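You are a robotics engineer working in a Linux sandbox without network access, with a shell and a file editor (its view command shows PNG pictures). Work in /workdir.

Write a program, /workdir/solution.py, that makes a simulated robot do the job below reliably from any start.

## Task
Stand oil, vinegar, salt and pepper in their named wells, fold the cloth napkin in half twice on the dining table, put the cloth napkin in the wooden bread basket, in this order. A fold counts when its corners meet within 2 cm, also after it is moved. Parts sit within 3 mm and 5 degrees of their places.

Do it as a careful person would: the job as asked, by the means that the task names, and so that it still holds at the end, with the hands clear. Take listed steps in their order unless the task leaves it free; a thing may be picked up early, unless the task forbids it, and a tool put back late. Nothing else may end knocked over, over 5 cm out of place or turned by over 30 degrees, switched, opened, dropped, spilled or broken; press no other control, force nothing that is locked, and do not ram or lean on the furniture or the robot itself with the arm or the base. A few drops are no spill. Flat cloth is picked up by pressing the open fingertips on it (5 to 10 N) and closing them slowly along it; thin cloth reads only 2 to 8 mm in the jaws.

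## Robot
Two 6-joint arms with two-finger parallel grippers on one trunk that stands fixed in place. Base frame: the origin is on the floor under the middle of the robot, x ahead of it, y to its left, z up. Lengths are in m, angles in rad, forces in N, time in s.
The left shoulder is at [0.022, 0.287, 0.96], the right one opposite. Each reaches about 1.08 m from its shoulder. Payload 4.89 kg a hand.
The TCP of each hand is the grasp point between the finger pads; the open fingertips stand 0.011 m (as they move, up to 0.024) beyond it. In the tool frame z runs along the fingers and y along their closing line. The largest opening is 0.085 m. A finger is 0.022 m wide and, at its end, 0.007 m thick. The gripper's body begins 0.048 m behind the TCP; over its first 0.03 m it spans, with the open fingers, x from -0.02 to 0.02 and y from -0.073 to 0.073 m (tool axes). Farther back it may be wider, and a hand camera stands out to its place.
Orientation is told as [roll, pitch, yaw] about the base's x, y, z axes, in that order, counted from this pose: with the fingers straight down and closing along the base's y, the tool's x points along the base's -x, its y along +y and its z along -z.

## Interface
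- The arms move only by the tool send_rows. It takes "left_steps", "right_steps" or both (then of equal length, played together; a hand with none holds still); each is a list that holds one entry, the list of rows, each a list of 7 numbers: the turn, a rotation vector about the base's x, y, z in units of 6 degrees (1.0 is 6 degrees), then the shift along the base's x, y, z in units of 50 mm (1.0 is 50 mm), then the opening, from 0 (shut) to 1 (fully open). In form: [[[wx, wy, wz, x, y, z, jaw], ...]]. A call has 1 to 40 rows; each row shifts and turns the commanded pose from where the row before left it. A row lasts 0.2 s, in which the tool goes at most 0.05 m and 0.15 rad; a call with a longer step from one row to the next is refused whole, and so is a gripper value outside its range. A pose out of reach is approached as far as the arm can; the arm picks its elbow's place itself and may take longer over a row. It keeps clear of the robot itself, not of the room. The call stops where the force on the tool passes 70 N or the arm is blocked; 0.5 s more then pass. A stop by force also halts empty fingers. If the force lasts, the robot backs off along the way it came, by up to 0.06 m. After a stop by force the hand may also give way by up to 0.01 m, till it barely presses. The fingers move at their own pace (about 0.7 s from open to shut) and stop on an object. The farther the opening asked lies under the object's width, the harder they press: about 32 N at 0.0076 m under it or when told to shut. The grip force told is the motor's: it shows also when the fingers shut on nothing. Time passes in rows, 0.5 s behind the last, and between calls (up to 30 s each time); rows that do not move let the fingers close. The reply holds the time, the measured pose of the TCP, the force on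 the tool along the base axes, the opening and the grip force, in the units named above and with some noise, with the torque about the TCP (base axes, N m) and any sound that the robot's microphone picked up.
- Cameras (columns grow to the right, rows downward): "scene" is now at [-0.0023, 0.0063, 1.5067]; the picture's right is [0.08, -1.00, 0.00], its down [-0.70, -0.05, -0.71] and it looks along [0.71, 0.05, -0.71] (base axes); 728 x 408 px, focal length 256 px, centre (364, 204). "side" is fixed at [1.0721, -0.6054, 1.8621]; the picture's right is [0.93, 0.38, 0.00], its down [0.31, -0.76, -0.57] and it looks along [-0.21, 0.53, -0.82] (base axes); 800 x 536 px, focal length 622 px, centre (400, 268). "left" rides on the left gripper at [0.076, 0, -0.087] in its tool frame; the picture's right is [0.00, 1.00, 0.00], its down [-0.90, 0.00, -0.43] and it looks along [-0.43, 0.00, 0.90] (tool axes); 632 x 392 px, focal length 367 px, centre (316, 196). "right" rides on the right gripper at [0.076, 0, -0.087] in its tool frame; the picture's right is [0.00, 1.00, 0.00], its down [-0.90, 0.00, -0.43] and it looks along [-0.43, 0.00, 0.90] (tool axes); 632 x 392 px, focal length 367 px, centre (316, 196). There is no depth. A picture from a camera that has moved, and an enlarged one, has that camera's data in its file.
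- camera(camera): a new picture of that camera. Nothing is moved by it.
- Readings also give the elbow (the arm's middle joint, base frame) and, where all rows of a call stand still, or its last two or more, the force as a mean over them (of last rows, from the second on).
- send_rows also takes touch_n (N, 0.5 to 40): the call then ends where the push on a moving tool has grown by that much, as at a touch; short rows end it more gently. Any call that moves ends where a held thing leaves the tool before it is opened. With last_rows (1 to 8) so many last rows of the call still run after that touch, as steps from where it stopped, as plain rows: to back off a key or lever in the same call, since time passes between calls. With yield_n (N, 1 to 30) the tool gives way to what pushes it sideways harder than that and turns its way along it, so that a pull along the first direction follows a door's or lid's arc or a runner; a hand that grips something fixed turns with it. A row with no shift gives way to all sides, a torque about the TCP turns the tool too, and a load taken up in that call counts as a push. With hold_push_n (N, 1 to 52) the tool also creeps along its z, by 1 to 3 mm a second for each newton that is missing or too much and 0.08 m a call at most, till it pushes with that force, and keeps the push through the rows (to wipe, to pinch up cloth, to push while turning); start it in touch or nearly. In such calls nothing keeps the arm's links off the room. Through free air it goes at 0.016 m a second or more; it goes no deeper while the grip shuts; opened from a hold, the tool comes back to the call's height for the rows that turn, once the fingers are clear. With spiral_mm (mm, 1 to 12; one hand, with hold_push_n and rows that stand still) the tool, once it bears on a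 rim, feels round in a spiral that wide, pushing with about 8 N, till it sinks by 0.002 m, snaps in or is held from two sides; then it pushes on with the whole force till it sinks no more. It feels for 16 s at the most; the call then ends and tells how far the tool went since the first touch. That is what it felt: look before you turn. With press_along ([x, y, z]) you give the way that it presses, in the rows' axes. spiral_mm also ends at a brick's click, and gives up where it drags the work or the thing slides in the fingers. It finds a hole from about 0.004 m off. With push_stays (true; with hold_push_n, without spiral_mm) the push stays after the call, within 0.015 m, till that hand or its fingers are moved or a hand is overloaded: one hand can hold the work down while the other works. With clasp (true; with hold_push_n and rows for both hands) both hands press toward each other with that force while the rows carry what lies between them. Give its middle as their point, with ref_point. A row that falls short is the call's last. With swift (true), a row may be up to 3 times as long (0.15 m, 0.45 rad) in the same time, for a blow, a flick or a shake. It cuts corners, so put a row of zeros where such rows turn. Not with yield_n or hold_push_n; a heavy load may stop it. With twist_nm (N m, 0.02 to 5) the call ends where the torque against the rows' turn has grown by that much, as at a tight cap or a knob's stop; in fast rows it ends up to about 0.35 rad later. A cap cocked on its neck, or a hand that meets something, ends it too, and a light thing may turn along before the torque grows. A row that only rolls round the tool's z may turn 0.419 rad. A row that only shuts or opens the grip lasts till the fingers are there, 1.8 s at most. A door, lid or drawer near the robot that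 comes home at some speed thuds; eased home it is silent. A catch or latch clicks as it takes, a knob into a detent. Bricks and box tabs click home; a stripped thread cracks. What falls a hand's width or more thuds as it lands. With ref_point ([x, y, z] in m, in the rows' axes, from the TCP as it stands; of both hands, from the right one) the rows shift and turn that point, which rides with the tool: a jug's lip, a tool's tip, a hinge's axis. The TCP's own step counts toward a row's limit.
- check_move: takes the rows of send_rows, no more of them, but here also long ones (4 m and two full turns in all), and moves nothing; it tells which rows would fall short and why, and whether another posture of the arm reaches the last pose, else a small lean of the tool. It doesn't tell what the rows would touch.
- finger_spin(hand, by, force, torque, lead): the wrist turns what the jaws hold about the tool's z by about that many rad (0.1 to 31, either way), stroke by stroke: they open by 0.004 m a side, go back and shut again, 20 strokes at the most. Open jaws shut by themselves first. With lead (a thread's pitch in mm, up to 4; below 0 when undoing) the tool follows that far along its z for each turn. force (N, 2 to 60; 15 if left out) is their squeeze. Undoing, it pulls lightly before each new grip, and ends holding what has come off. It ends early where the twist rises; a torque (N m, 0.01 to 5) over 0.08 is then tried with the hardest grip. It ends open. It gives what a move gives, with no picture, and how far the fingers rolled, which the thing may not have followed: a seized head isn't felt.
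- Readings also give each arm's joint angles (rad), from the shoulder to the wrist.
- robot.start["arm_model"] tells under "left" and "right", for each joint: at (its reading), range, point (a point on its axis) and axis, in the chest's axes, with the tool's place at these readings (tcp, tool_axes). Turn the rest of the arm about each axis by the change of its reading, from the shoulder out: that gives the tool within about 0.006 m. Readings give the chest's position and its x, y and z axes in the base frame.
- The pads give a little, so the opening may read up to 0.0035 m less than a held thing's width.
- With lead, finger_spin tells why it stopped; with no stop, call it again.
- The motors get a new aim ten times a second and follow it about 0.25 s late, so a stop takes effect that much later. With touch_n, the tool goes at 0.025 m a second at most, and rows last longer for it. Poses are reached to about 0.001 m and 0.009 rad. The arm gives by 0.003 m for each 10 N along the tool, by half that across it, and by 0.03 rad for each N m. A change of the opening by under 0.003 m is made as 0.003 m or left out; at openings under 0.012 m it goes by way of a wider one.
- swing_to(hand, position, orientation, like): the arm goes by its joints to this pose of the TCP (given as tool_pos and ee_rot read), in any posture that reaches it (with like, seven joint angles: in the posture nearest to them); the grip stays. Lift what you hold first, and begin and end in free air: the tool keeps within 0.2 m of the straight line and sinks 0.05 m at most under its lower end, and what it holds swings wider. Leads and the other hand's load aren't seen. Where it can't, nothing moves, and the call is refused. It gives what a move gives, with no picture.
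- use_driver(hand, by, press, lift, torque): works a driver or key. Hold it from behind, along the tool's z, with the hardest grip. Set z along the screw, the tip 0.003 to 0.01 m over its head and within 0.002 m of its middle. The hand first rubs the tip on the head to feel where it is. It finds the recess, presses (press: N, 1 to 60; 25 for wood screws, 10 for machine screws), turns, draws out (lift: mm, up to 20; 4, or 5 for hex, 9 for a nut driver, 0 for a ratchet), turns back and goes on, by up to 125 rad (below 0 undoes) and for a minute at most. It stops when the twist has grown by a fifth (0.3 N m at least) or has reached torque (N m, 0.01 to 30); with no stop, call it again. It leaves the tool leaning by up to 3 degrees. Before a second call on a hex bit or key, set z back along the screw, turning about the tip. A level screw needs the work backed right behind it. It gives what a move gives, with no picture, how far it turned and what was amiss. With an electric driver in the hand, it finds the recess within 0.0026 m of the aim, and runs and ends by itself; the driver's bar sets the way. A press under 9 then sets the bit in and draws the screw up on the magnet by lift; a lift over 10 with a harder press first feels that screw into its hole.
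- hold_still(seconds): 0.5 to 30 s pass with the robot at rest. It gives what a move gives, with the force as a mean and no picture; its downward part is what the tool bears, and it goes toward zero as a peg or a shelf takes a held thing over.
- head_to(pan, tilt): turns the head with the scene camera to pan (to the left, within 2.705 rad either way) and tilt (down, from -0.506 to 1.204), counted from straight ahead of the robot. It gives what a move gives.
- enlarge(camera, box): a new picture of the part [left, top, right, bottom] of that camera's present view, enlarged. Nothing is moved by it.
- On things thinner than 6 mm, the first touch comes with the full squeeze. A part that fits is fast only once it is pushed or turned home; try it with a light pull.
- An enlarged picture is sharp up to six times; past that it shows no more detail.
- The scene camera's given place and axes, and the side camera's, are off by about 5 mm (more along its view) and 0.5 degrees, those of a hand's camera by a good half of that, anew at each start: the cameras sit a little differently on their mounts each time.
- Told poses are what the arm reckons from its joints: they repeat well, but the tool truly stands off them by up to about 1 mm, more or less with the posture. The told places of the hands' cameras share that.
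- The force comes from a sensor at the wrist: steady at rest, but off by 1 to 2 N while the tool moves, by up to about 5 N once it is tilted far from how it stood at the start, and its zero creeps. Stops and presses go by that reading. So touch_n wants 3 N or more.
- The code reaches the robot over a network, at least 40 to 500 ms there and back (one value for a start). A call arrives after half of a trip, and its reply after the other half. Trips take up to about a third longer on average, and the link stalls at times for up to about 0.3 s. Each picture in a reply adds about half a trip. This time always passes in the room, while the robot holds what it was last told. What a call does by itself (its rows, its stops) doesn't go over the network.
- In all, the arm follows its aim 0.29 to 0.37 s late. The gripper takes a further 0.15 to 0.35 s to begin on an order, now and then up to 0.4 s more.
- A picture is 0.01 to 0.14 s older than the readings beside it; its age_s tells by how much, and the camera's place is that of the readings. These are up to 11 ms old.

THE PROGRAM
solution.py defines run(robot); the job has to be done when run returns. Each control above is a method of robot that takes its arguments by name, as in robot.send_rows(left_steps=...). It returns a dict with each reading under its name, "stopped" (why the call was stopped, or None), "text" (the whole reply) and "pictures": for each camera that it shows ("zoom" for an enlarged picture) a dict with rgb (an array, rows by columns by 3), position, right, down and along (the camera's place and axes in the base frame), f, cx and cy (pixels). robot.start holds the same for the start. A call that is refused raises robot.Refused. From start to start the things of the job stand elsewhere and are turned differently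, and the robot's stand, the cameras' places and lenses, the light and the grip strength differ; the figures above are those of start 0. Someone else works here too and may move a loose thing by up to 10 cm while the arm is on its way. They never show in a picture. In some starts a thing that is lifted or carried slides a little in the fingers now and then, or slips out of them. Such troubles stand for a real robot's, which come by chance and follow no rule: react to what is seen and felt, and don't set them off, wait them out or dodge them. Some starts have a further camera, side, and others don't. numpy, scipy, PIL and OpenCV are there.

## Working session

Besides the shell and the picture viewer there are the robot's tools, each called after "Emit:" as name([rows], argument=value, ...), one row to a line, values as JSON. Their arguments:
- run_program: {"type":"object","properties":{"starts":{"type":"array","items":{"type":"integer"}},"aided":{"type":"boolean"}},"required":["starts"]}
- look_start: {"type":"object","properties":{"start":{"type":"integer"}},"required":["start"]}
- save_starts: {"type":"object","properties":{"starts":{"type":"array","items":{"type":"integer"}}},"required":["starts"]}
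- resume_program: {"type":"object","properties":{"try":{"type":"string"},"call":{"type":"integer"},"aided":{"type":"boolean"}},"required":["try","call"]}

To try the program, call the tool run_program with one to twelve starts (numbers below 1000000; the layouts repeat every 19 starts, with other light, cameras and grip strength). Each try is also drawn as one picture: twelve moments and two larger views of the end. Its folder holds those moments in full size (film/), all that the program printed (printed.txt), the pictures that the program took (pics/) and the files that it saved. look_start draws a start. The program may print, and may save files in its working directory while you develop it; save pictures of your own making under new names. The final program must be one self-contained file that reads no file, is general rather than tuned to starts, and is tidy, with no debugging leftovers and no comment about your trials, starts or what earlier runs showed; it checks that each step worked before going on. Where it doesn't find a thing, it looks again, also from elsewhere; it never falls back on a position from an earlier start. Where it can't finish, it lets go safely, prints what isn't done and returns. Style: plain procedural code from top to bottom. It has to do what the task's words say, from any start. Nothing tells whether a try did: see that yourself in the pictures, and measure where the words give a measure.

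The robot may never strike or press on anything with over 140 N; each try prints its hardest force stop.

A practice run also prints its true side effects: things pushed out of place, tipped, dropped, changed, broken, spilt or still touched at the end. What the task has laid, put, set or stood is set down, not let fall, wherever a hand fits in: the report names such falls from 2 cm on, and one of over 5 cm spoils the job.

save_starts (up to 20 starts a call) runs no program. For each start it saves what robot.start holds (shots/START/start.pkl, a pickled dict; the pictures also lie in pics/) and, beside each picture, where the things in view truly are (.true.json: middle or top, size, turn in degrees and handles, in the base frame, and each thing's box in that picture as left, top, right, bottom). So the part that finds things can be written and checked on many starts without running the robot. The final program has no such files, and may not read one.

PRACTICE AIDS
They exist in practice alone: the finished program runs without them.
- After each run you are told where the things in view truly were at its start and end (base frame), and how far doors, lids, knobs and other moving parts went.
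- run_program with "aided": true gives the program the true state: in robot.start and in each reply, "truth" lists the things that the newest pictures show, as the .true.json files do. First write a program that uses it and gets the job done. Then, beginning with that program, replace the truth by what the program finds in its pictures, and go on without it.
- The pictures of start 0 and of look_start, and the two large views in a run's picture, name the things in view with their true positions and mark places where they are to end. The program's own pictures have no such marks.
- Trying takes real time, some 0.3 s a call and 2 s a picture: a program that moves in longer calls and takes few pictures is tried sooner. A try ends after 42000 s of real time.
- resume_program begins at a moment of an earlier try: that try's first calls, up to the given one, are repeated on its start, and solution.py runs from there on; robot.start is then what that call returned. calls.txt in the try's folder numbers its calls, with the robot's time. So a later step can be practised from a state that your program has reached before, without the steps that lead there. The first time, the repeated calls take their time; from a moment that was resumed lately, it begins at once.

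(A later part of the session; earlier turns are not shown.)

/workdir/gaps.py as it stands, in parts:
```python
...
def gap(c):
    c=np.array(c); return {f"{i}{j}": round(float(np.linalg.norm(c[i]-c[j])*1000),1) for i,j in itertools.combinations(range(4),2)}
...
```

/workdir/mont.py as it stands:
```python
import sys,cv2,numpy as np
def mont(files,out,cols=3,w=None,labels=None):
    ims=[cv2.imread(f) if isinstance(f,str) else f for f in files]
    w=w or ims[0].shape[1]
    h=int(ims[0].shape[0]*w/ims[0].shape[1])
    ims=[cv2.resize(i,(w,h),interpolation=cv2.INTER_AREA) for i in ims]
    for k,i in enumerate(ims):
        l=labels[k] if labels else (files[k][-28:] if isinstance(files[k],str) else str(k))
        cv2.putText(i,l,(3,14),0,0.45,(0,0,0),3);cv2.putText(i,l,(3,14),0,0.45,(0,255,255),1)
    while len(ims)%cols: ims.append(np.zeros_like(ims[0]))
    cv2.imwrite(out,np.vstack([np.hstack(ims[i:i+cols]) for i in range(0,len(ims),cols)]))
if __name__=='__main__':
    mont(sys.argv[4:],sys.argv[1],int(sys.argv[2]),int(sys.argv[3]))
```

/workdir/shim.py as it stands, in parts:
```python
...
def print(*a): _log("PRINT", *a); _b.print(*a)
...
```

Emit:
run_program(starts=[2012,2013,2014,2015,2016,2017,2018,2019,2020,2021,2022,2023], aided=false)

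```text
start 2012: the program ran to its end; ended at 391 s after 203 calls; force stops 0; side effects: none; picture: runs/051_start2012/film.png
truly, at the start (base frame, m): oil cruet middle [0.925, -0.285, 0.816], turned 0.0 degrees; vinegar cruet middle [0.85, -0.195, 0.816], turned 0.0 degrees; salt cellar middle [0.925, -0.195, 0.803], turned 0.0 degrees; pepper pot middle [0.85, -0.285, 0.803], turned 0.0 degrees; cloth napkin middle [0.821, 0.051, 0.751], its own corners [[0.686, -0.125, 0.751], [0.985, -0.085, 0.751], [0.952, 0.217, 0.751], [0.651, 0.177, 0.751]], 100% lying open; dining table top [1.0, 0.05, 0.75], turned 0.0 degrees; wooden bread basket top [0.799, 0.374, 0.754], turned -114.0 degrees; cruet stand middle [0.72, -0.24, 0.779], turned -90.0 degrees; wooden bread basket middle [0.799, 0.374, 0.77], turned -114.0 degrees; cruet board middle [0.8, -0.24, 0.758], turned -90.0 degrees
truly, at the end (base frame, m): oil cruet middle [0.763, -0.204, 0.824], turned 0.0 degrees; vinegar cruet middle [0.763, -0.275, 0.824], turned 0.0 degrees; salt cellar middle [0.693, -0.205, 0.811], turned 0.0 degrees; pepper pot middle [0.692, -0.275, 0.811], turned 0.0 degrees; cloth napkin middle [0.802, 0.372, 0.758], its own corners [[0.841, 0.27, 0.755], [0.839, 0.276, 0.76], [0.842, 0.275, 0.755], [0.842, 0.279, 0.756]], 26% lying open; dining table top [1.0, 0.05, 0.75], turned 0.0 degrees; wooden bread basket top [0.799, 0.374, 0.754], turned -114.0 degrees; cruet stand middle [0.72, -0.24, 0.779], turned -90.0 degrees; wooden bread basket middle [0.799, 0.374, 0.77], turned -114.0 degrees; cruet board middle [0.8, -0.24, 0.758], turned -90.0 degrees
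truly, parts that move: green mailer right front ear turns from 90 (shut) to 0 (open) degrees: -0 at the start, -0 to -0 on the way, -0 at the end; green mailer front wall turns from 90 (shut) to 0 (open) degrees: 0 at the start, 0 to 0 on the way, 0 at the end; green mailer left front ear turns from 90 (shut) to 0 (open) degrees: -0 at the start, -0 to -0 on the way, -0 at the end
All done.

start 2013: the program ran to its end; ended at 326 s after 197 calls; force stops 0; side effects: none; picture: runs/051_start2013/film.png
truly, at the start (base frame, m): oil cruet middle [0.925, -0.285, 0.816], turned 0.0 degrees; vinegar cruet middle [0.85, -0.195, 0.816], turned 0.0 degrees; salt cellar middle [0.925, -0.195, 0.803], turned 0.0 degrees; pepper pot middle [0.85, -0.285, 0.803], turned 0.0 degrees; cloth napkin middle [0.821, 0.051, 0.751], its own corners [[0.686, -0.125, 0.751], [0.985, -0.085, 0.751], [0.952, 0.217, 0.751], [0.651, 0.177, 0.751]], 100% lying open; dining table top [1.0, 0.05, 0.75], turned 0.0 degrees; wooden bread basket top [0.755, 0.343, 0.754], turned -97.0 degrees; cruet stand middle [0.72, -0.24, 0.779], turned -90.0 degrees; cruet board middle [0.8, -0.24, 0.758], turned -90.0 degrees; wooden bread basket middle [0.755, 0.343, 0.77], turned -97.0 degrees
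truly, at the end (base frame, m): oil cruet middle [0.763, -0.204, 0.824], turned 0.0 degrees; vinegar cruet middle [0.762, -0.277, 0.824], turned 0.0 degrees; salt cellar middle [0.692, -0.203, 0.811], turned 0.0 degrees; pepper pot middle [0.692, -0.276, 0.811], turned 0.0 degrees; cloth napkin middle [0.755, 0.29, 0.768], its own corners [[0.75, 0.165, 0.751], [0.809, 0.249, 0.764], [0.842, 0.243, 0.755], [0.747, 0.227, 0.751]], 30% lying open; dining table top [1.0, 0.05, 0.75], turned 0.0 degrees; wooden bread basket top [0.755, 0.343, 0.754], turned -97.0 degrees; wooden bread basket middle [0.755, 0.343, 0.77], turned -97.0 degrees; cruet stand middle [0.72, -0.24, 0.779], turned -90.0 degrees; cruet board middle [0.8, -0.24, 0.758], turned -90.0 degrees
truly, parts that move: green mailer right front ear turns from 90 (shut) to 0 (open) degrees: -0 at the start, -0 to -0 on the way, -0 at the end; green mailer front wall turns from 90 (shut) to 0 (open) degrees: 0 at the start, 0 to 0 on the way, 0 at the end; green mailer left front ear turns from 90 (shut) to 0 (open) degrees: -0 at the start, -0 to -0 on the way, -0 at the end
Stopped: the napkin does not lie smoothly folded to a quarter.
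Not done: napkin in the basket

start 2014: the program ran to its end; ended at 316 s after 204 calls; force stops 0; side effects: none; picture: runs/051_start2014/film.png
truly, at the start (base frame, m): oil cruet middle [0.925, -0.285, 0.816], turned 0.0 degrees; vinegar cruet middle [0.85, -0.195, 0.816], turned 0.0 degrees; salt cellar middle [0.925, -0.195, 0.803], turned 0.0 degrees; pepper pot middle [0.85, -0.285, 0.803], turned 0.0 degrees; cloth napkin middle [0.821, 0.051, 0.751], its own corners [[0.686, -0.125, 0.751], [0.985, -0.085, 0.751], [0.952, 0.217, 0.751], [0.651, 0.177, 0.751]], 100% lying open; dining table top [1.0, 0.05, 0.75], turned 0.0 degrees; wooden bread basket top [0.824, 0.378, 0.754], turned -54.0 degrees; cruet stand middle [0.72, -0.24, 0.779], turned -90.0 degrees; cruet board middle [0.8, -0.24, 0.758], turned -90.0 degrees
truly, at the end (base frame, m): oil cruet middle [0.762, -0.203, 0.824], turned 1.0 degrees; vinegar cruet middle [0.763, -0.276, 0.824], turned 0.0 degrees; salt cellar middle [0.692, -0.203, 0.811], turned 0.0 degrees; pepper pot middle [0.691, -0.275, 0.811], turned 0.0 degrees; cloth napkin middle [0.832, 0.37, 0.757], its own corners [[0.939, 0.353, 0.755], [0.931, 0.353, 0.759], [0.936, 0.354, 0.755], [0.934, 0.361, 0.756]], 26% lying open; dining table top [1.0, 0.05, 0.75], turned 0.0 degrees; wooden bread basket top [0.824, 0.378, 0.754], turned -54.0 degrees; cruet stand middle [0.72, -0.24, 0.779], turned -90.0 degrees; wooden bread basket middle [0.824, 0.378, 0.77], turned -54.0 degrees; cruet board middle [0.8, -0.24, 0.758], turned -90.0 degrees
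truly, parts that move: green mailer right front ear turns from 90 (shut) to 0 (open) degrees: -0 at the start, -0 to -0 on the way, -0 at the end; green mailer front wall turns from 90 (shut) to 0 (open) degrees: 0 at the start, 0 to 0 on the way, 0 at the end; green mailer left front ear turns from 90 (shut) to 0 (open) degrees: -0 at the start, -0 to -0 on the way, -0 at the end
All done.

start 2015: the program ran to its end; ended at 340 s after 252 calls; force stops 0; side effects: none; picture: runs/051_start2015/film.png
truly, at the start (base frame, m): oil cruet middle [0.925, -0.285, 0.816], turned 0.0 degrees; vinegar cruet middle [0.85, -0.195, 0.816], turned 0.0 degrees; salt cellar middle [0.925, -0.195, 0.803], turned 0.0 degrees; pepper pot middle [0.85, -0.285, 0.803], turned 0.0 degrees; cloth napkin middle [0.821, 0.051, 0.751], its own corners [[0.686, -0.125, 0.751], [0.985, -0.085, 0.751], [0.952, 0.217, 0.751], [0.651, 0.177, 0.751]], 100% lying open; dining table top [1.0, 0.05, 0.75], turned 0.0 degrees; wooden bread basket top [0.828, 0.387, 0.754], turned -104.0 degrees; cruet stand middle [0.72, -0.24, 0.779], turned -90.0 degrees; cruet board middle [0.8, -0.24, 0.758], turned -90.0 degrees; wooden bread basket middle [0.828, 0.387, 0.77], turned -104.0 degrees
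truly, at the end (base frame, m): oil cruet middle [0.761, -0.204, 0.824], turned -1.0 degrees; vinegar cruet middle [0.762, -0.276, 0.824], turned 0.0 degrees; salt cellar middle [0.693, -0.204, 0.811], turned 0.0 degrees; pepper pot middle [0.691, -0.276, 0.811], turned 0.0 degrees; cloth napkin middle [0.83, 0.366, 0.757], its own corners [[0.888, 0.278, 0.756], [0.891, 0.291, 0.759], [0.893, 0.277, 0.755], [0.889, 0.279, 0.756]], 27% lying open; dining table top [1.0, 0.05, 0.75], turned 0.0 degrees; wooden bread basket top [0.828, 0.387, 0.754], turned -104.0 degrees; cruet stand middle [0.72, -0.24, 0.779], turned -90.0 degrees; wooden bread basket middle [0.828, 0.387, 0.77], turned -104.0 degrees; cruet board middle [0.8, -0.24, 0.758], turned -90.0 degrees
truly, parts that move: green mailer right front ear turns from 90 (shut) to 0 (open) degrees: -0 at the start, -0 to -0 on the way, -0 at the end; green mailer front wall turns from 90 (shut) to 0 (open) degrees: 0 at the start, 0 to 0 on the way, 0 at the end; green mailer left front ear turns from 90 (shut) to 0 (open) degrees: -0 at the start, -0 to -0 on the way, -0 at the end
All done.

start 2016: the program ran to its end; ended at 335 s after 199 calls; force stops 0; side effects: none; picture: runs/051_start2016/film.png
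truly, at the start (base frame, m): oil cruet middle [0.925, -0.285, 0.816], turned 0.0 degrees; vinegar cruet middle [0.85, -0.195, 0.816], turned 0.0 degrees; salt cellar middle [0.925, -0.195, 0.803], turned 0.0 degrees; pepper pot middle [0.85, -0.285, 0.803], turned 0.0 degrees; cloth napkin middle [0.821, 0.051, 0.751], its own corners [[0.686, -0.125, 0.751], [0.985, -0.085, 0.751], [0.952, 0.217, 0.751], [0.651, 0.177, 0.751]], 100% lying open; dining table top [1.0, 0.05, 0.75], turned 0.0 degrees; wooden bread basket top [0.8, 0.367, 0.754], turned -72.0 degrees; cruet stand middle [0.72, -0.24, 0.779], turned -90.0 degrees; wooden bread basket middle [0.8, 0.367, 0.77], turned -72.0 degrees; cruet board middle [0.8, -0.24, 0.758], turned -90.0 degrees
truly, at the end (base frame, m): oil cruet middle [0.762, -0.205, 0.824], turned 0.0 degrees; vinegar cruet middle [0.762, -0.275, 0.824], turned 0.0 degrees; salt cellar middle [0.692, -0.204, 0.811], turned 0.0 degrees; pepper pot middle [0.692, -0.275, 0.811], turned 0.0 degrees; cloth napkin middle [0.803, 0.365, 0.758], its own corners [[0.9, 0.318, 0.755], [0.895, 0.32, 0.759], [0.897, 0.32, 0.755], [0.894, 0.323, 0.756]], 25% lying open; dining table top [1.0, 0.05, 0.75], turned 0.0 degrees; wooden bread basket top [0.8, 0.367, 0.754], turned -72.0 degrees; cruet stand middle [0.72, -0.24, 0.779], turned -90.0 degrees; wooden bread basket middle [0.8, 0.367, 0.77], turned -72.0 degrees; cruet board middle [0.8, -0.24, 0.758], turned -90.0 degrees
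truly, parts that move: green mailer right front ear turns from 90 (shut) to 0 (open) degrees: -0 at the start, -0 to -0 on the way, -0 at the end; green mailer front wall turns from 90 (shut) to 0 (open) degrees: 0 at the start, 0 to 0 on the way, 0 at the end; green mailer left front ear turns from 90 (shut) to 0 (open) degrees: -0 at the start, -0 to -0 on the way, -0 at the end
All done.

start 2017: the program ran to its end; ended at 369 s after 229 calls; force stops 0; side effects: none; picture: runs/051_start2017/film.png
truly, at the start (base frame, m): oil cruet middle [0.925, -0.285, 0.816], turned 0.0 degrees; vinegar cruet middle [0.85, -0.195, 0.816], turned 0.0 degrees; salt cellar middle [0.925, -0.195, 0.803], turned 0.0 degrees; pepper pot middle [0.85, -0.285, 0.803], turned 0.0 degrees; cloth napkin middle [0.821, 0.051, 0.751], its own corners [[0.686, -0.125, 0.751], [0.985, -0.085, 0.751], [0.952, 0.217, 0.751], [0.651, 0.177, 0.751]], 100% lying open; dining table top [1.0, 0.05, 0.75], turned 0.0 degrees; wooden bread basket top [0.808, 0.389, 0.754], turned -73.0 degrees; cruet stand middle [0.72, -0.24, 0.779], turned -90.0 degrees; cruet board middle [0.8, -0.24, 0.758], turned -90.0 degrees
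truly, at the end (base frame, m): oil cruet middle [0.762, -0.204, 0.824], turned 1.0 degrees; vinegar cruet middle [0.762, -0.276, 0.824], turned 0.0 degrees; salt cellar middle [0.691, -0.204, 0.811], turned -3.0 degrees; pepper pot middle [0.693, -0.276, 0.811], turned 0.0 degrees; cloth napkin middle [0.81, 0.386, 0.759], its own corners [[0.904, 0.333, 0.755], [0.899, 0.336, 0.76], [0.901, 0.33, 0.755], [0.894, 0.336, 0.756]], 25% lying open; dining table top [1.0, 0.05, 0.75], turned 0.0 degrees; wooden bread basket top [0.808, 0.389, 0.754], turned -73.0 degrees; cruet stand middle [0.72, -0.24, 0.779], turned -90.0 degrees; wooden bread basket middle [0.808, 0.389, 0.77], turned -73.0 degrees; cruet board middle [0.8, -0.24, 0.758], turned -90.0 degrees
truly, parts that move: green mailer right front ear turns from 90 (shut) to 0 (open) degrees: -0 at the start, -0 to -0 on the way, -0 at the end; green mailer front wall turns from 90 (shut) to 0 (open) degrees: 0 at the start, 0 to 0 on the way, 0 at the end; green mailer left front ear turns from 90 (shut) to 0 (open) degrees: -0 at the start, -0 to -0 on the way, -0 at the end
All done.

start 2018: the program ran to its end; ended at 377 s after 216 calls; force stops 0; side effects: none; picture: runs/051_start2018/film.png
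truly, at the start (base frame, m): oil cruet middle [0.925, -0.285, 0.816], turned 0.0 degrees; vinegar cruet middle [0.85, -0.195, 0.816], turned 0.0 degrees; salt cellar middle [0.925, -0.195, 0.803], turned 0.0 degrees; pepper pot middle [0.85, -0.285, 0.803], turned 0.0 degrees; cloth napkin middle [0.821, 0.051, 0.751], its own corners [[0.686, -0.125, 0.751], [0.985, -0.085, 0.751], [0.952, 0.217, 0.751], [0.651, 0.177, 0.751]], 100% lying open; dining table top [1.0, 0.05, 0.75], turned 0.0 degrees; wooden bread basket top [0.771, 0.339, 0.754], turned -75.0 degrees; cruet stand middle [0.72, -0.24, 0.779], turned -90.0 degrees; wooden bread basket middle [0.771, 0.339, 0.77], turned -75.0 degrees; cruet board middle [0.8, -0.24, 0.758], turned -90.0 degrees
truly, at the end (base frame, m): oil cruet middle [0.761, -0.205, 0.824], turned 0.0 degrees; vinegar cruet middle [0.762, -0.276, 0.824], turned 0.0 degrees; salt cellar middle [0.693, -0.204, 0.811], turned -12.0 degrees; pepper pot middle [0.693, -0.276, 0.811], turned 0.0 degrees; cloth napkin middle [0.786, 0.325, 0.758], its own corners [[0.883, 0.282, 0.756], [0.877, 0.287, 0.759], [0.888, 0.282, 0.755], [0.879, 0.293, 0.756]], 27% lying open; dining table top [1.0, 0.05, 0.75], turned 0.0 degrees; wooden bread basket top [0.771, 0.339, 0.754], turned -75.0 degrees; cruet stand middle [0.72, -0.24, 0.779], turned -90.0 degrees; wooden bread basket middle [0.771, 0.339, 0.77], turned -75.0 degrees; cruet board middle [0.8, -0.24, 0.758], turned -90.0 degrees
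truly, parts that move: green mailer right front ear turns from 90 (shut) to 0 (open) degrees: -0 at the start, -0 to -0 on the way, -0 at the end; green mailer front wall turns from 90 (shut) to 0 (open) degrees: 0 at the start, 0 to 0 on the way, 0 at the end; green mailer left front ear turns from 90 (shut) to 0 (open) degrees: -0 at the start, -0 to -0 on the way, -0 at the end
All done.

start 2019: the program ran to its end; ended at 354 s after 251 calls; force stops 0; side effects: none; picture: runs/051_start2019/film.png
truly, at the start (base frame, m): oil cruet middle [0.925, -0.285, 0.816], turned 0.0 degrees; vinegar cruet middle [0.85, -0.195, 0.816], turned 0.0 degrees; salt cellar middle [0.925, -0.195, 0.803], turned 0.0 degrees; pepper pot middle [0.85, -0.285, 0.803], turned 0.0 degrees; cloth napkin middle [0.821, 0.051, 0.751], its own corners [[0.686, -0.125, 0.751], [0.985, -0.085, 0.751], [0.952, 0.217, 0.751], [0.651, 0.177, 0.751]], 100% lying open; dining table top [1.0, 0.05, 0.75], turned 0.0 degrees; wooden bread basket top [0.789, 0.403, 0.754], turned -66.0 degrees; cruet stand middle [0.72, -0.24, 0.779], turned -90.0 degrees; cruet board middle [0.8, -0.24, 0.758], turned -90.0 degrees; wooden bread basket middle [0.789, 0.403, 0.77], turned -66.0 degrees
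truly, at the end (base frame, m): oil cruet middle [0.762, -0.204, 0.824], turned -1.0 degrees; vinegar cruet middle [0.762, -0.276, 0.824], turned 0.0 degrees; salt cellar middle [0.692, -0.204, 0.811], turned 0.0 degrees; pepper pot middle [0.692, -0.276, 0.811], turned -7.0 degrees; cloth napkin middle [0.788, 0.402, 0.758], its own corners [[0.885, 0.351, 0.755], [0.88, 0.356, 0.759], [0.883, 0.359, 0.755], [0.881, 0.363, 0.756]], 25% lying open; dining table top [1.0, 0.05, 0.75], turned 0.0 degrees; wooden bread basket top [0.789, 0.403, 0.754], turned -66.0 degrees; cruet stand middle [0.72, -0.24, 0.779], turned -90.0 degrees; wooden bread basket middle [0.789, 0.403, 0.77], turned -66.0 degrees; cruet board middle [0.8, -0.24, 0.758], turned -90.0 degrees
truly, parts that move: green mailer right front ear turns from 90 (shut) to 0 (open) degrees: -0 at the start, -0 to -0 on the way, -0 at the end; green mailer front wall turns from 90 (shut) to 0 (open) degrees: 0 at the start, 0 to 0 on the way, 0 at the end; green mailer left front ear turns from 90 (shut) to 0 (open) degrees: -0 at the start, -0 to -0 on the way, -0 at the end
All done.

start 2020: the program ran to its end; ended at 380 s after 217 calls; force stops 0; side effects: none; picture: runs/051_start2020/film.png
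truly, at the start (base frame, m): oil cruet middle [0.925, -0.285, 0.816], turned 0.0 degrees; vinegar cruet middle [0.85, -0.195, 0.816], turned 0.0 degrees; salt cellar middle [0.925, -0.195, 0.803], turned 0.0 degrees; pepper pot middle [0.85, -0.285, 0.803], turned 0.0 degrees; cloth napkin middle [0.821, 0.051, 0.751], its own corners [[0.686, -0.125, 0.751], [0.985, -0.085, 0.751], [0.951, 0.217, 0.751], [0.651, 0.177, 0.751]], 100% lying open; dining table top [1.0, 0.05, 0.75], turned 0.0 degrees; wooden bread basket top [0.793, 0.338, 0.754], turned -101.0 degrees; cruet stand middle [0.72, -0.24, 0.779], turned -90.0 degrees; cruet board middle [0.8, -0.24, 0.758], turned -90.0 degrees
truly, at the end (base frame, m): oil cruet middle [0.763, -0.204, 0.824], turned 1.0 degrees; vinegar cruet middle [0.762, -0.276, 0.824], turned 0.0 degrees; salt cellar middle [0.692, -0.204, 0.811], turned 0.0 degrees; pepper pot middle [0.693, -0.276, 0.811], turned 1.0 degrees; cloth napkin middle [0.795, 0.355, 0.759], its own corners [[0.855, 0.26, 0.755], [0.857, 0.273, 0.758], [0.848, 0.275, 0.755], [0.85, 0.272, 0.755]], 25% lying open; dining table top [1.0, 0.05, 0.75], turned 0.0 degrees; wooden bread basket top [0.796, 0.368, 0.754], turned -101.0 degrees; cruet stand middle [0.72, -0.24, 0.779], turned -90.0 degrees; wooden bread basket middle [0.796, 0.368, 0.77], turned -101.0 degrees; cruet board middle [0.8, -0.24, 0.758], turned -90.0 degrees
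truly, parts that move: green mailer left front ear turns from 90 (shut) to 0 (open) degrees: -0 at the start, -0 to -0 on the way, -0 at the end; green mailer right front ear turns from 90 (shut) to 0 (open) degrees: -0 at the start, -0 to -0 on the way, -0 at the end; green mailer front wall turns from 90 (shut) to 0 (open) degrees: 0 at the start, 0 to 0 on the way, 0 at the end
All done.

start 2021: the program ran to its end; ended at 437 s after 268 calls; force stops 0; side effects: none; picture: runs/051_start2021/film.png
truly, at the start (base frame, m): oil cruet middle [0.925, -0.285, 0.816], turned 0.0 degrees; vinegar cruet middle [0.85, -0.195, 0.816], turned 0.0 degrees; salt cellar middle [0.925, -0.195, 0.803], turned 0.0 degrees; pepper pot middle [0.85, -0.285, 0.803], turned 0.0 degrees; cloth napkin middle [0.821, 0.051, 0.751], its own corners [[0.686, -0.125, 0.751], [0.985, -0.085, 0.751], [0.952, 0.217, 0.751], [0.651, 0.177, 0.751]], 100% lying open; dining table top [1.0, 0.05, 0.75], turned 0.0 degrees; wooden bread basket top [0.778, 0.388, 0.754], turned -64.0 degrees; cruet stand middle [0.72, -0.24, 0.779], turned -90.0 degrees; cruet board middle [0.8, -0.24, 0.758], turned -90.0 degrees
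truly, at the end (base frame, m): oil cruet middle [0.762, -0.204, 0.824], turned -3.0 degrees; vinegar cruet middle [0.762, -0.277, 0.824], turned 0.0 degrees; salt cellar middle [0.692, -0.204, 0.811], turned 61.0 degrees; pepper pot middle [0.692, -0.277, 0.811], turned 0.0 degrees; cloth napkin middle [0.784, 0.381, 0.758], its own corners [[0.887, 0.341, 0.755], [0.882, 0.344, 0.758], [0.883, 0.355, 0.756], [0.878, 0.353, 0.756]], 26% lying open; dining table top [1.0, 0.05, 0.75], turned 0.0 degrees; wooden bread basket top [0.778, 0.388, 0.754], turned -64.0 degrees; wooden bread basket middle [0.778, 0.388, 0.77], turned -64.0 degrees; cruet stand middle [0.72, -0.24, 0.779], turned -90.0 degrees; cruet board middle [0.8, -0.24, 0.758], turned -90.0 degrees
truly, parts that move: green mailer right front ear turns from 90 (shut) to 0 (open) degrees: -0 at the start, -0 to -0 on the way, -0 at the end; green mailer front wall turns from 90 (shut) to 0 (open) degrees: 0 at the start, 0 to 0 on the way, 0 at the end; green mailer left front ear turns from 90 (shut) to 0 (open) degrees: -0 at the start, -0 to -0 on the way, -0 at the end
All done.

start 2022: the program ran to its end; ended at 308 s after 200 calls; force stops 0; side effects: none; picture: runs/051_start2022/film.png
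truly, at the start (base frame, m): oil cruet middle [0.925, -0.285, 0.816], turned 0.0 degrees; vinegar cruet middle [0.85, -0.195, 0.816], turned 0.0 degrees; salt cellar middle [0.925, -0.195, 0.803], turned 0.0 degrees; pepper pot middle [0.85, -0.285, 0.803], turned 0.0 degrees; cloth napkin middle [0.821, 0.051, 0.751], its own corners [[0.686, -0.125, 0.751], [0.985, -0.085, 0.751], [0.952, 0.217, 0.751], [0.651, 0.177, 0.751]], 100% lying open; dining table top [1.0, 0.05, 0.75], turned 0.0 degrees; wooden bread basket top [0.781, 0.388, 0.754], turned -119.0 degrees; cruet stand middle [0.72, -0.24, 0.779], turned -90.0 degrees; cruet board middle [0.8, -0.24, 0.758], turned -90.0 degrees; wooden bread basket middle [0.781, 0.388, 0.77], turned -119.0 degrees
truly, at the end (base frame, m): oil cruet middle [0.762, -0.203, 0.824], turned 0.0 degrees; vinegar cruet middle [0.763, -0.276, 0.824], turned 0.0 degrees; salt cellar middle [0.693, -0.203, 0.811], turned 0.0 degrees; pepper pot middle [0.692, -0.276, 0.811], turned 0.0 degrees; cloth napkin middle [0.784, 0.383, 0.758], its own corners [[0.81, 0.277, 0.755], [0.809, 0.285, 0.759], [0.812, 0.284, 0.755], [0.822, 0.29, 0.755]], 25% lying open; dining table top [1.0, 0.05, 0.75], turned 0.0 degrees; wooden bread basket top [0.781, 0.388, 0.754], turned -119.0 degrees; wooden bread basket middle [0.781, 0.388, 0.77], turned -119.0 degrees; cruet stand middle [0.72, -0.24, 0.779], turned -90.0 degrees; cruet board middle [0.8, -0.24, 0.758], turned -90.0 degrees
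truly, parts that move: green mailer right front ear turns from 90 (shut) to 0 (open) degrees: -0 at the start, -0 to -0 on the way, -0 at the end; green mailer front wall turns from 90 (shut) to 0 (open) degrees: 0 at the start, 0 to 0 on the way, 0 at the end; green mailer left front ear turns from 90 (shut) to 0 (open) degrees: -0 at the start, -0 to -0 on the way, -0 at the end
All done.

start 2023: the program ran to its end; ended at 311 s after 202 calls; force stops 0; side effects: none; picture: runs/051_start2023/film.png
truly, at the start (base frame, m): oil cruet middle [0.925, -0.285, 0.816], turned 0.0 degrees; vinegar cruet middle [0.85, -0.195, 0.816], turned 0.0 degrees; salt cellar middle [0.925, -0.195, 0.803], turned 0.0 degrees; pepper pot middle [0.85, -0.285, 0.803], turned 0.0 degrees; cloth napkin middle [0.821, 0.051, 0.751], its own corners [[0.686, -0.125, 0.751], [0.985, -0.085, 0.751], [0.952, 0.217, 0.751], [0.651, 0.177, 0.751]], 100% lying open; dining table top [1.0, 0.05, 0.75], turned 0.0 degrees; wooden bread basket top [0.773, 0.377, 0.754], turned -112.0 degrees; cruet stand middle [0.72, -0.24, 0.779], turned -90.0 degrees; wooden bread basket middle [0.773, 0.377, 0.77], turned -112.0 degrees; cruet board middle [0.8, -0.24, 0.758], turned -90.0 degrees
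truly, at the end (base frame, m): oil cruet middle [0.761, -0.204, 0.824], turned 1.0 degrees; vinegar cruet middle [0.762, -0.276, 0.824], turned 0.0 degrees; salt cellar middle [0.691, -0.203, 0.811], turned 0.0 degrees; pepper pot middle [0.691, -0.275, 0.811], turned 0.0 degrees; cloth napkin middle [0.774, 0.372, 0.758], its own corners [[0.814, 0.271, 0.756], [0.812, 0.279, 0.759], [0.814, 0.274, 0.755], [0.814, 0.279, 0.756]], 25% lying open; dining table top [1.0, 0.05, 0.75], turned 0.0 degrees; wooden bread basket top [0.773, 0.377, 0.754], turned -112.0 degrees; wooden bread basket middle [0.773, 0.377, 0.77], turned -112.0 degrees; cruet stand middle [0.72, -0.24, 0.779], turned -90.0 degrees; cruet board middle [0.8, -0.24, 0.758], turned -90.0 degrees
truly, parts that move: green mailer right front ear turns from 90 (shut) to 0 (open) degrees: -0 at the start, -0 to -0 on the way, -0 at the end; green mailer front wall turns from 90 (shut) to 0 (open) degrees: 0 at the start, 0 to 0 on the way, 0 at the end; green mailer left front ear turns from 90 (shut) to 0 (open) degrees: -0 at the start, -0 to -0 on the way, -0 at the end
All done.
```

```bash
cd /workdir; python3 - <<'E'
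from gaps import gap
R={2012:[[0.841, 0.27, 0.755], [0.839, 0.276, 0.76], [0.842, 0.275, 0.755], [0.842, 0.279, 0.756]],
2014:[[0.939, 0.353, 0.755], [0.931, 0.353, 0.759], [0.936, 0.354, 0.755], [0.934, 0.361, 0.756]],
2015:[[0.888, 0.278, 0.756], [0.891, 0.291, 0.759], [0.893, 0.277, 0.755], [0.889, 0.279, 0.756]],
2016:[[0.9, 0.318, 0.755], [0.895, 0.32, 0.759], [0.897, 0.32, 0.755], [0.894, 0.323, 0.756]],
2017:[[0.904, 0.333, 0.755], [0.899, 0.336, 0.76], [0.901, 0.33, 0.755], [0.894, 0.336, 0.756]],
2018:[[0.883, 0.282, 0.756], [0.877, 0.287, 0.759], [0.888, 0.282, 0.755], [0.879, 0.293, 0.756]],
2019:[[0.885, 0.351, 0.755], [0.88, 0.356, 0.759], [0.883, 0.359, 0.755], [0.881, 0.363, 0.756]],
2020:[[0.855, 0.26, 0.755], [0.857, 0.273, 0.758], [0.848, 0.275, 0.755], [0.85, 0.272, 0.755]],
2021:[[0.887, 0.341, 0.755], [0.882, 0.344, 0.758], [0.883, 0.355, 0.756], [0.878, 0.353, 0.756]],
2022:[[0.81, 0.277, 0.755], [0.809, 0.285, 0.759], [0.812, 0.284, 0.755], [0.822, 0.29, 0.755]],
2023:[[0.814, 0.271, 0.756], [0.812, 0.279, 0.759], [0.814, 0.274, 0.755], [0.814, 0.279, 0.756]]}
print({k:max(gap(c).values()) for k,c in R.items()})
E
tail -32 runs/051_start2013/calls.txt | cut -c1-110; ls runs/051_start2013/pics | grep png | tail -8
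```

```text
{2012: 9.1, 2014: 9.5, 2015: 14.7, 2016: 7.9, 2017: 10.5, 2018: 14.2, 2019: 12.7, 2020: 16.6, 2021: 15.0, 2022: 17.7, 2023: 8.8}
166 248.9 s send_rows
167 252.8 s send_rows
168 253.0 s camera
169 255.0 s send_rows
170 256.5 s send_rows
171 265.8 s send_rows
172 268.2 s send_rows
173 269.7 s send_rows
174 275.6 s send_rows
175 278.1 s send_rows
176 280.6 s send_rows
177 285.7 s send_rows
178 287.7 s send_rows
179 289.4 s send_rows
180 292.0 s send_rows
181 292.2 s camera
182 296.1 s send_rows
183 296.3 s camera
184 299.3 s send_rows
185 300.7 s send_rows
186 304.4 s send_rows
187 306.5 s send_rows
188 308.2 s send_rows
189 309.7 s send_rows
190 312.0 s send_rows
191 314.0 s send_rows
192 317.9 s send_rows
193 320.0 s send_rows
194 321.6 s send_rows
195 324.0 s send_rows
196 324.2 s camera
197 326.2 s send_rows
181_left.png
183_left.png
185_right.png
186_left.png
200_left.png
215_left.png
217_left.png
232_left.png
```

View /workdir/runs/051_start2013/film.png

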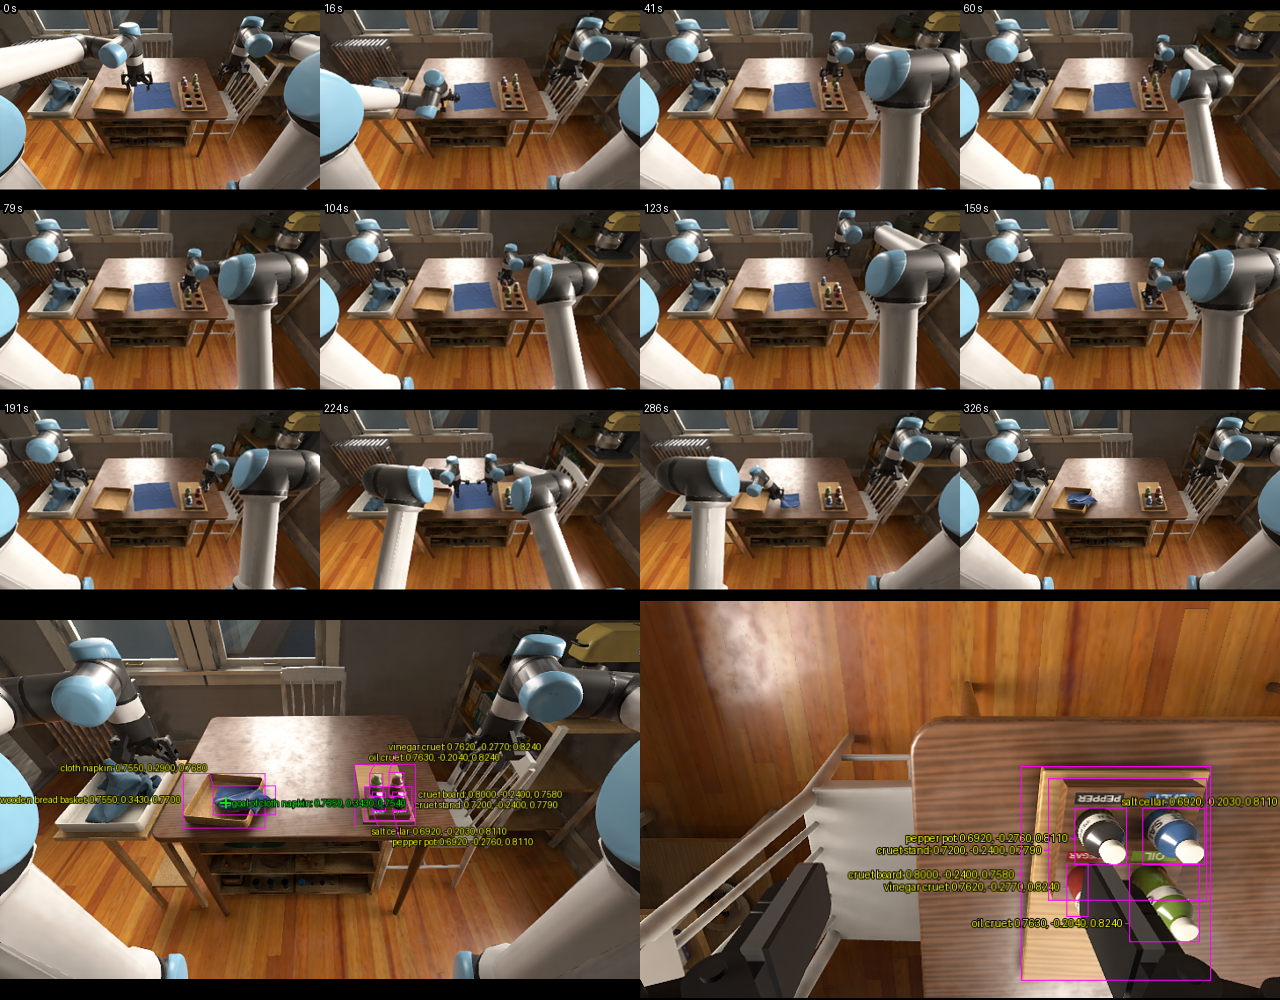

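```bash
cd /workdir; d=runs/051_start2013; python3 mont.py my/a.png 2 632 $d/pics/200_left.png $d/pics/215_left.png $d/pics/217_left.png $d/pics/232_left.png; ls $d/film; cat $d/calls.txt | head -2 | cut -c1-200
```

```text
00_0s.png
01_16s.png
02_41s.png
03_60s.png
04_79s.png
05_104s.png
06_123s.png
07_159s.png
08_191s.png
09_224s.png
10_286s.png
11_326s.png
1 2.5 s send_rows
2 4.9 s send_rows
```

View /workdir/my/a.png

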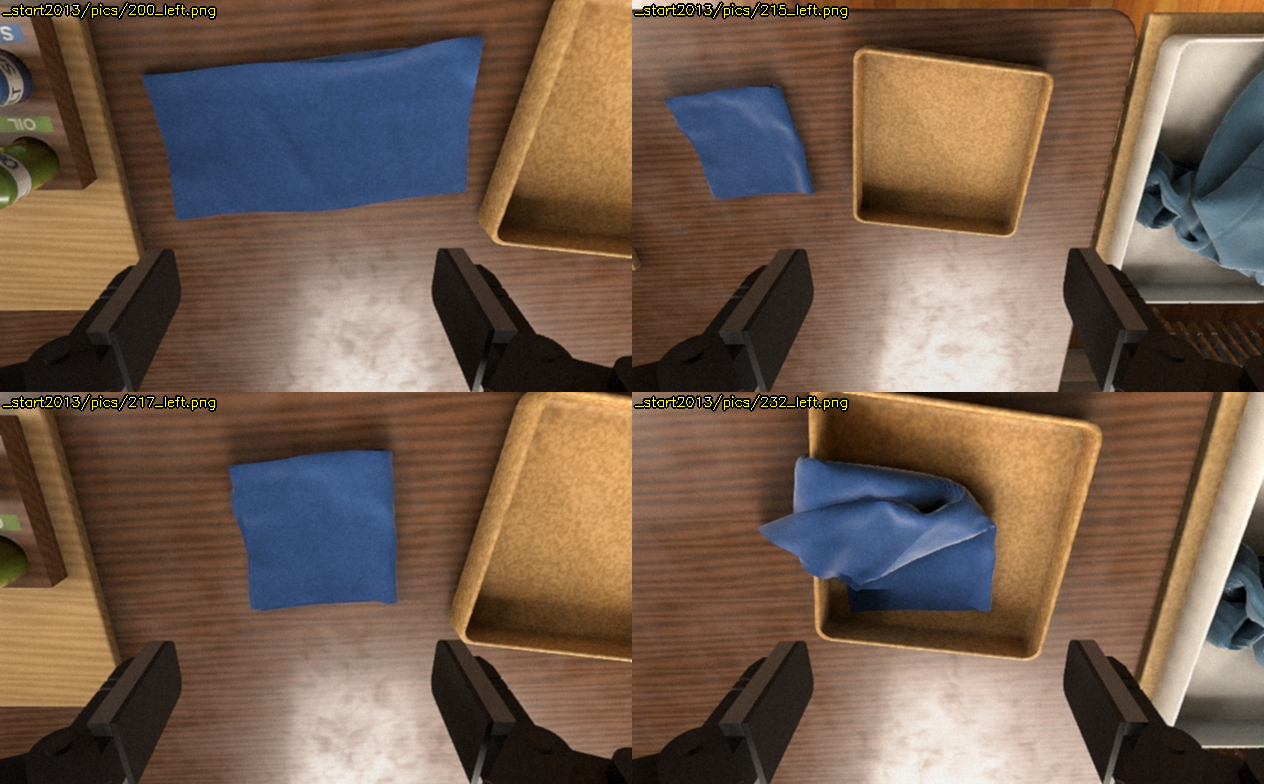

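```bash
cd /workdir; for d in runs/051_*; do echo -n "${d#runs/} "; python3 - $d <<'E'
import sys
L=[l.split() for l in open(sys.argv[1]+'/calls.txt')]
cams=[i for i,l in enumerate(L) if l[3]=='camera']
# the longest run of send_rows among the last calls is the carry
seg=[(a,b) for a,b in zip(cams,cams[1:]) if b-a>8][-1]
t=[float(l[1]) for l in L[seg[0]:seg[1]+1]]
print(L[seg[0]][0],seg[1]-seg[0],[round(b-a,1) for a,b in zip(t,t[1:])])
E
done; cat exps.py; cat v8.py; cat mk.sh; grep -h -A1 " pinch " runs/03[67]_*/log.txt runs/050_*/log.txt | grep widths | awk 'NR%3==0' | cut -c1-60 | sort | uniq -c | sort -k4 | head -50
```

```text
051_start2012 186 11 [2.5, 1.6, 3.9, 2.5, 2.6, 2.7, 4.2, 2.2, 1.9, 2.2, 0.5]
051_start2013 183 13 [3.0, 1.4, 3.7, 2.1, 1.7, 1.5, 2.3, 2.0, 3.9, 2.1, 1.6, 2.4, 0.2]
051_start2014 185 13 [1.9, 1.4, 3.6, 2.0, 1.9, 1.8, 2.3, 3.4, 3.8, 2.0, 1.6, 2.0, 0.2]
051_start2015 235 11 [1.7, 1.3, 3.6, 1.9, 2.1, 2.5, 3.7, 2.1, 1.5, 2.1, 0.1]
051_start2016 183 10 [2.0, 1.4, 4.2, 2.2, 3.0, 3.9, 2.0, 1.6, 2.2, 0.3]
051_start2017 211 12 [2.8, 1.4, 3.6, 2.8, 2.7, 2.2, 3.1, 3.8, 2.1, 1.6, 2.2, 0.2]
051_start2018 197 13 [2.2, 1.5, 3.8, 3.0, 2.0, 2.5, 2.4, 2.4, 4.0, 2.2, 1.8, 1.8, 0.3]
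051_start2019 234 11 [1.8, 2.3, 3.5, 2.4, 2.1, 3.0, 3.7, 1.9, 1.6, 1.5, 0.1]
051_start2020 200 11 [2.1, 1.5, 3.8, 2.1, 2.3, 2.5, 3.9, 2.1, 1.8, 2.4, 0.2]
051_start2021 250 12 [1.9, 1.4, 3.6, 2.7, 1.6, 2.2, 3.0, 3.8, 2.0, 1.6, 1.9, 0.1]
051_start2022 184 10 [2.6, 1.3, 3.6, 2.2, 2.4, 3.8, 1.9, 1.6, 1.8, 0.1]
051_start2023 185 11 [2.7, 1.4, 3.5, 2.6, 2.2, 2.3, 3.8, 1.9, 1.6, 1.5, 0.1]
def _corners():
    for cam in ("scene", "left", "right"):
        _S["truth"].pop("cloth napkin", None)
        state["robot"].camera(camera=cam); o = _thing("cloth napkin")
        if o and "own_corners" in o: return np.array(o["own_corners"]), o["top_z"]
def _phase(tag, direction):
    c, top = _corners(); ax = np.array([np.cross(direction, UP), direction, UP]); q = (c - c[1]) @ ax.T * 1000
    _b.print(tag, "FR-hand", ((c[1] - tcp("left")) @ ax.T * 1000).round().astype(int), *[",".join("%d" % x for x in r.round()) for r in q[[0, 3, 2]]], "top", top, "M", round(max(np.linalg.norm(a - b) for a in q for b in q)))
def _init(robot, opening):
    state.update(robot=robot, reply=robot.start, table=.7511, done=[], opening={"left": opening, "right": WIDE}, mount={h: np.zeros(6) for h in HANDS},
                 shoulder={"left": np.array([.06, .42, .96]), "right": np.array([.06, -.42, .96])})
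def _shot(tag):
    im = np.array(state["robot"].camera(camera="right")["pictures"]["right"]["rgb"], np.uint8)[::-1, ::-1, ::-1]; cv2.imwrite(f"peek_{tag}.png", im)
def _lshot(tag):
    im = np.array(state["robot"].camera(camera="left")["pictures"]["left"]["rgb"], np.uint8)[::-1, ::-1, ::-1]; cv2.imwrite(f"peek_{tag}.png", im)
def _ease(w, up=0.0, du=0.0):
    home = tcp("left"); ahead = turn("left").apply([1, 0, 0])
    follow({"left": [(home + UP * up * k + ahead * du * k, turn("left"), w) for k in (0, 0, 1, 1)]})
def _shut():
    set_opening("left", 0.0); tighten("left"); _b.print("w", reading("left", "grip_width"), reading("left", "force"))
def _run(robot):
    _init(robot, 0.0); state["table"] = .7511
    yaw = turn("left").as_euler("ZYX")[0]; ahead, left = basket_axes(yaw); rotation = facing(yaw); hang = (.303 - .065) / 2 + .005; middle = tcp("left")
    _lshot("00"); _moves()
    hoist({"left": (None, rotation)}, hang + .035, .02); _lshot("8"); _phase("hang", left)
    profile = [(0.24, hang + 0.03, 0.15), (0.185, hang - 0.015, 0.25), (0.06, 0.016, 0.5), (0, 0.012, 0.5)]
    lay_down({"left": (at_height(middle + left * 0.08, state["table"]), rotation)}, left, profile, 0.035)
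    look_at("left", at_height(middle + left * .03, .752), .36); _lshot("9"); _phase("table", left)
#!/bin/bash
# mk.sh EXPFILE "python lines"
(cat main.py shim.py $1; echo "$2") > solution.py
      1    widths ('left', 0.0024, 31.3, 0.7776)
      1    widths ('left', 0.0026, 30.2, 0.7757)
      1    widths ('left', 0.0027, 32.7, 0.7771)
      1    widths ('left', 0.0027, 35.9, 0.7779)
      1    widths ('left', 0.0027, 36.8, 0.778)
      1    widths ('left', 0.0027, 42.9, 0.7774)
      1    widths ('left', 0.0027, 44.5, 0.7769)
      1    widths ('left', 0.0028, 40.9, 0.7769)
      1    widths ('left', 0.0029, 21.6, 0.7765)
      1    widths ('left', 0.0029, 21.8, 0.7778)
      1    widths ('left', 0.0029, 23.6, 0.7786)
      1    widths ('left', 0.0029, 32.0, 0.7776)
      1    widths ('left', 0.0029, 33.0, 0.7774)
      1    widths ('left', 0.0029, 33.3, 0.7776)
      1    widths ('left', 0.0029, 33.4, 0.7785)
      1    widths ('left', 0.0029, 37.3, 0.7806)
      1    widths ('left', 0.0029, 37.8, 0.7798)
      1    widths ('left', 0.0029, 39.1, 0.7757)
      1    widths ('left', 0.0029, 42.4, 0.7778)
      1    widths ('left', 0.0032, 17.5, 0.777)
      1    widths ('left', 0.0032, 27.2, 0.7783)
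      1    widths ('left', 0.0032, 29.9, 0.7754)
      1    widths ('left', 0.0032, 31.4, 0.7787)
      1    widths ('left', 0.0032, 33.6, 0.7765)
      1    widths ('left', 0.0032, 36.9, 0.7759)
      1    widths ('left', 0.0032, 37.8, 0.7756)
      1    widths ('left', 0.0032, 38.0, 0.7758)
      1    widths ('left', 0.0032, 39.4, 0.7765)
      1    widths ('left', 0.0032, 42.5, 0.7774)
      1    widths ('left', 0.0036, 23.6, 0.7779)
      1    widths ('left', 0.0036, 26.5, 0.7762)
      1    widths ('left', 0.0037, 26.3, 0.7763)
      1    widths ('left', 0.0044, 29.5, 0.776)
      1    widths ('left', 0.0051, 23.0, 0.7767)
      1    widths ('left', 0.0064, 23.3, 0.7762)
      1    widths ('left', 0.0065, 16.3, 0.7764)
```

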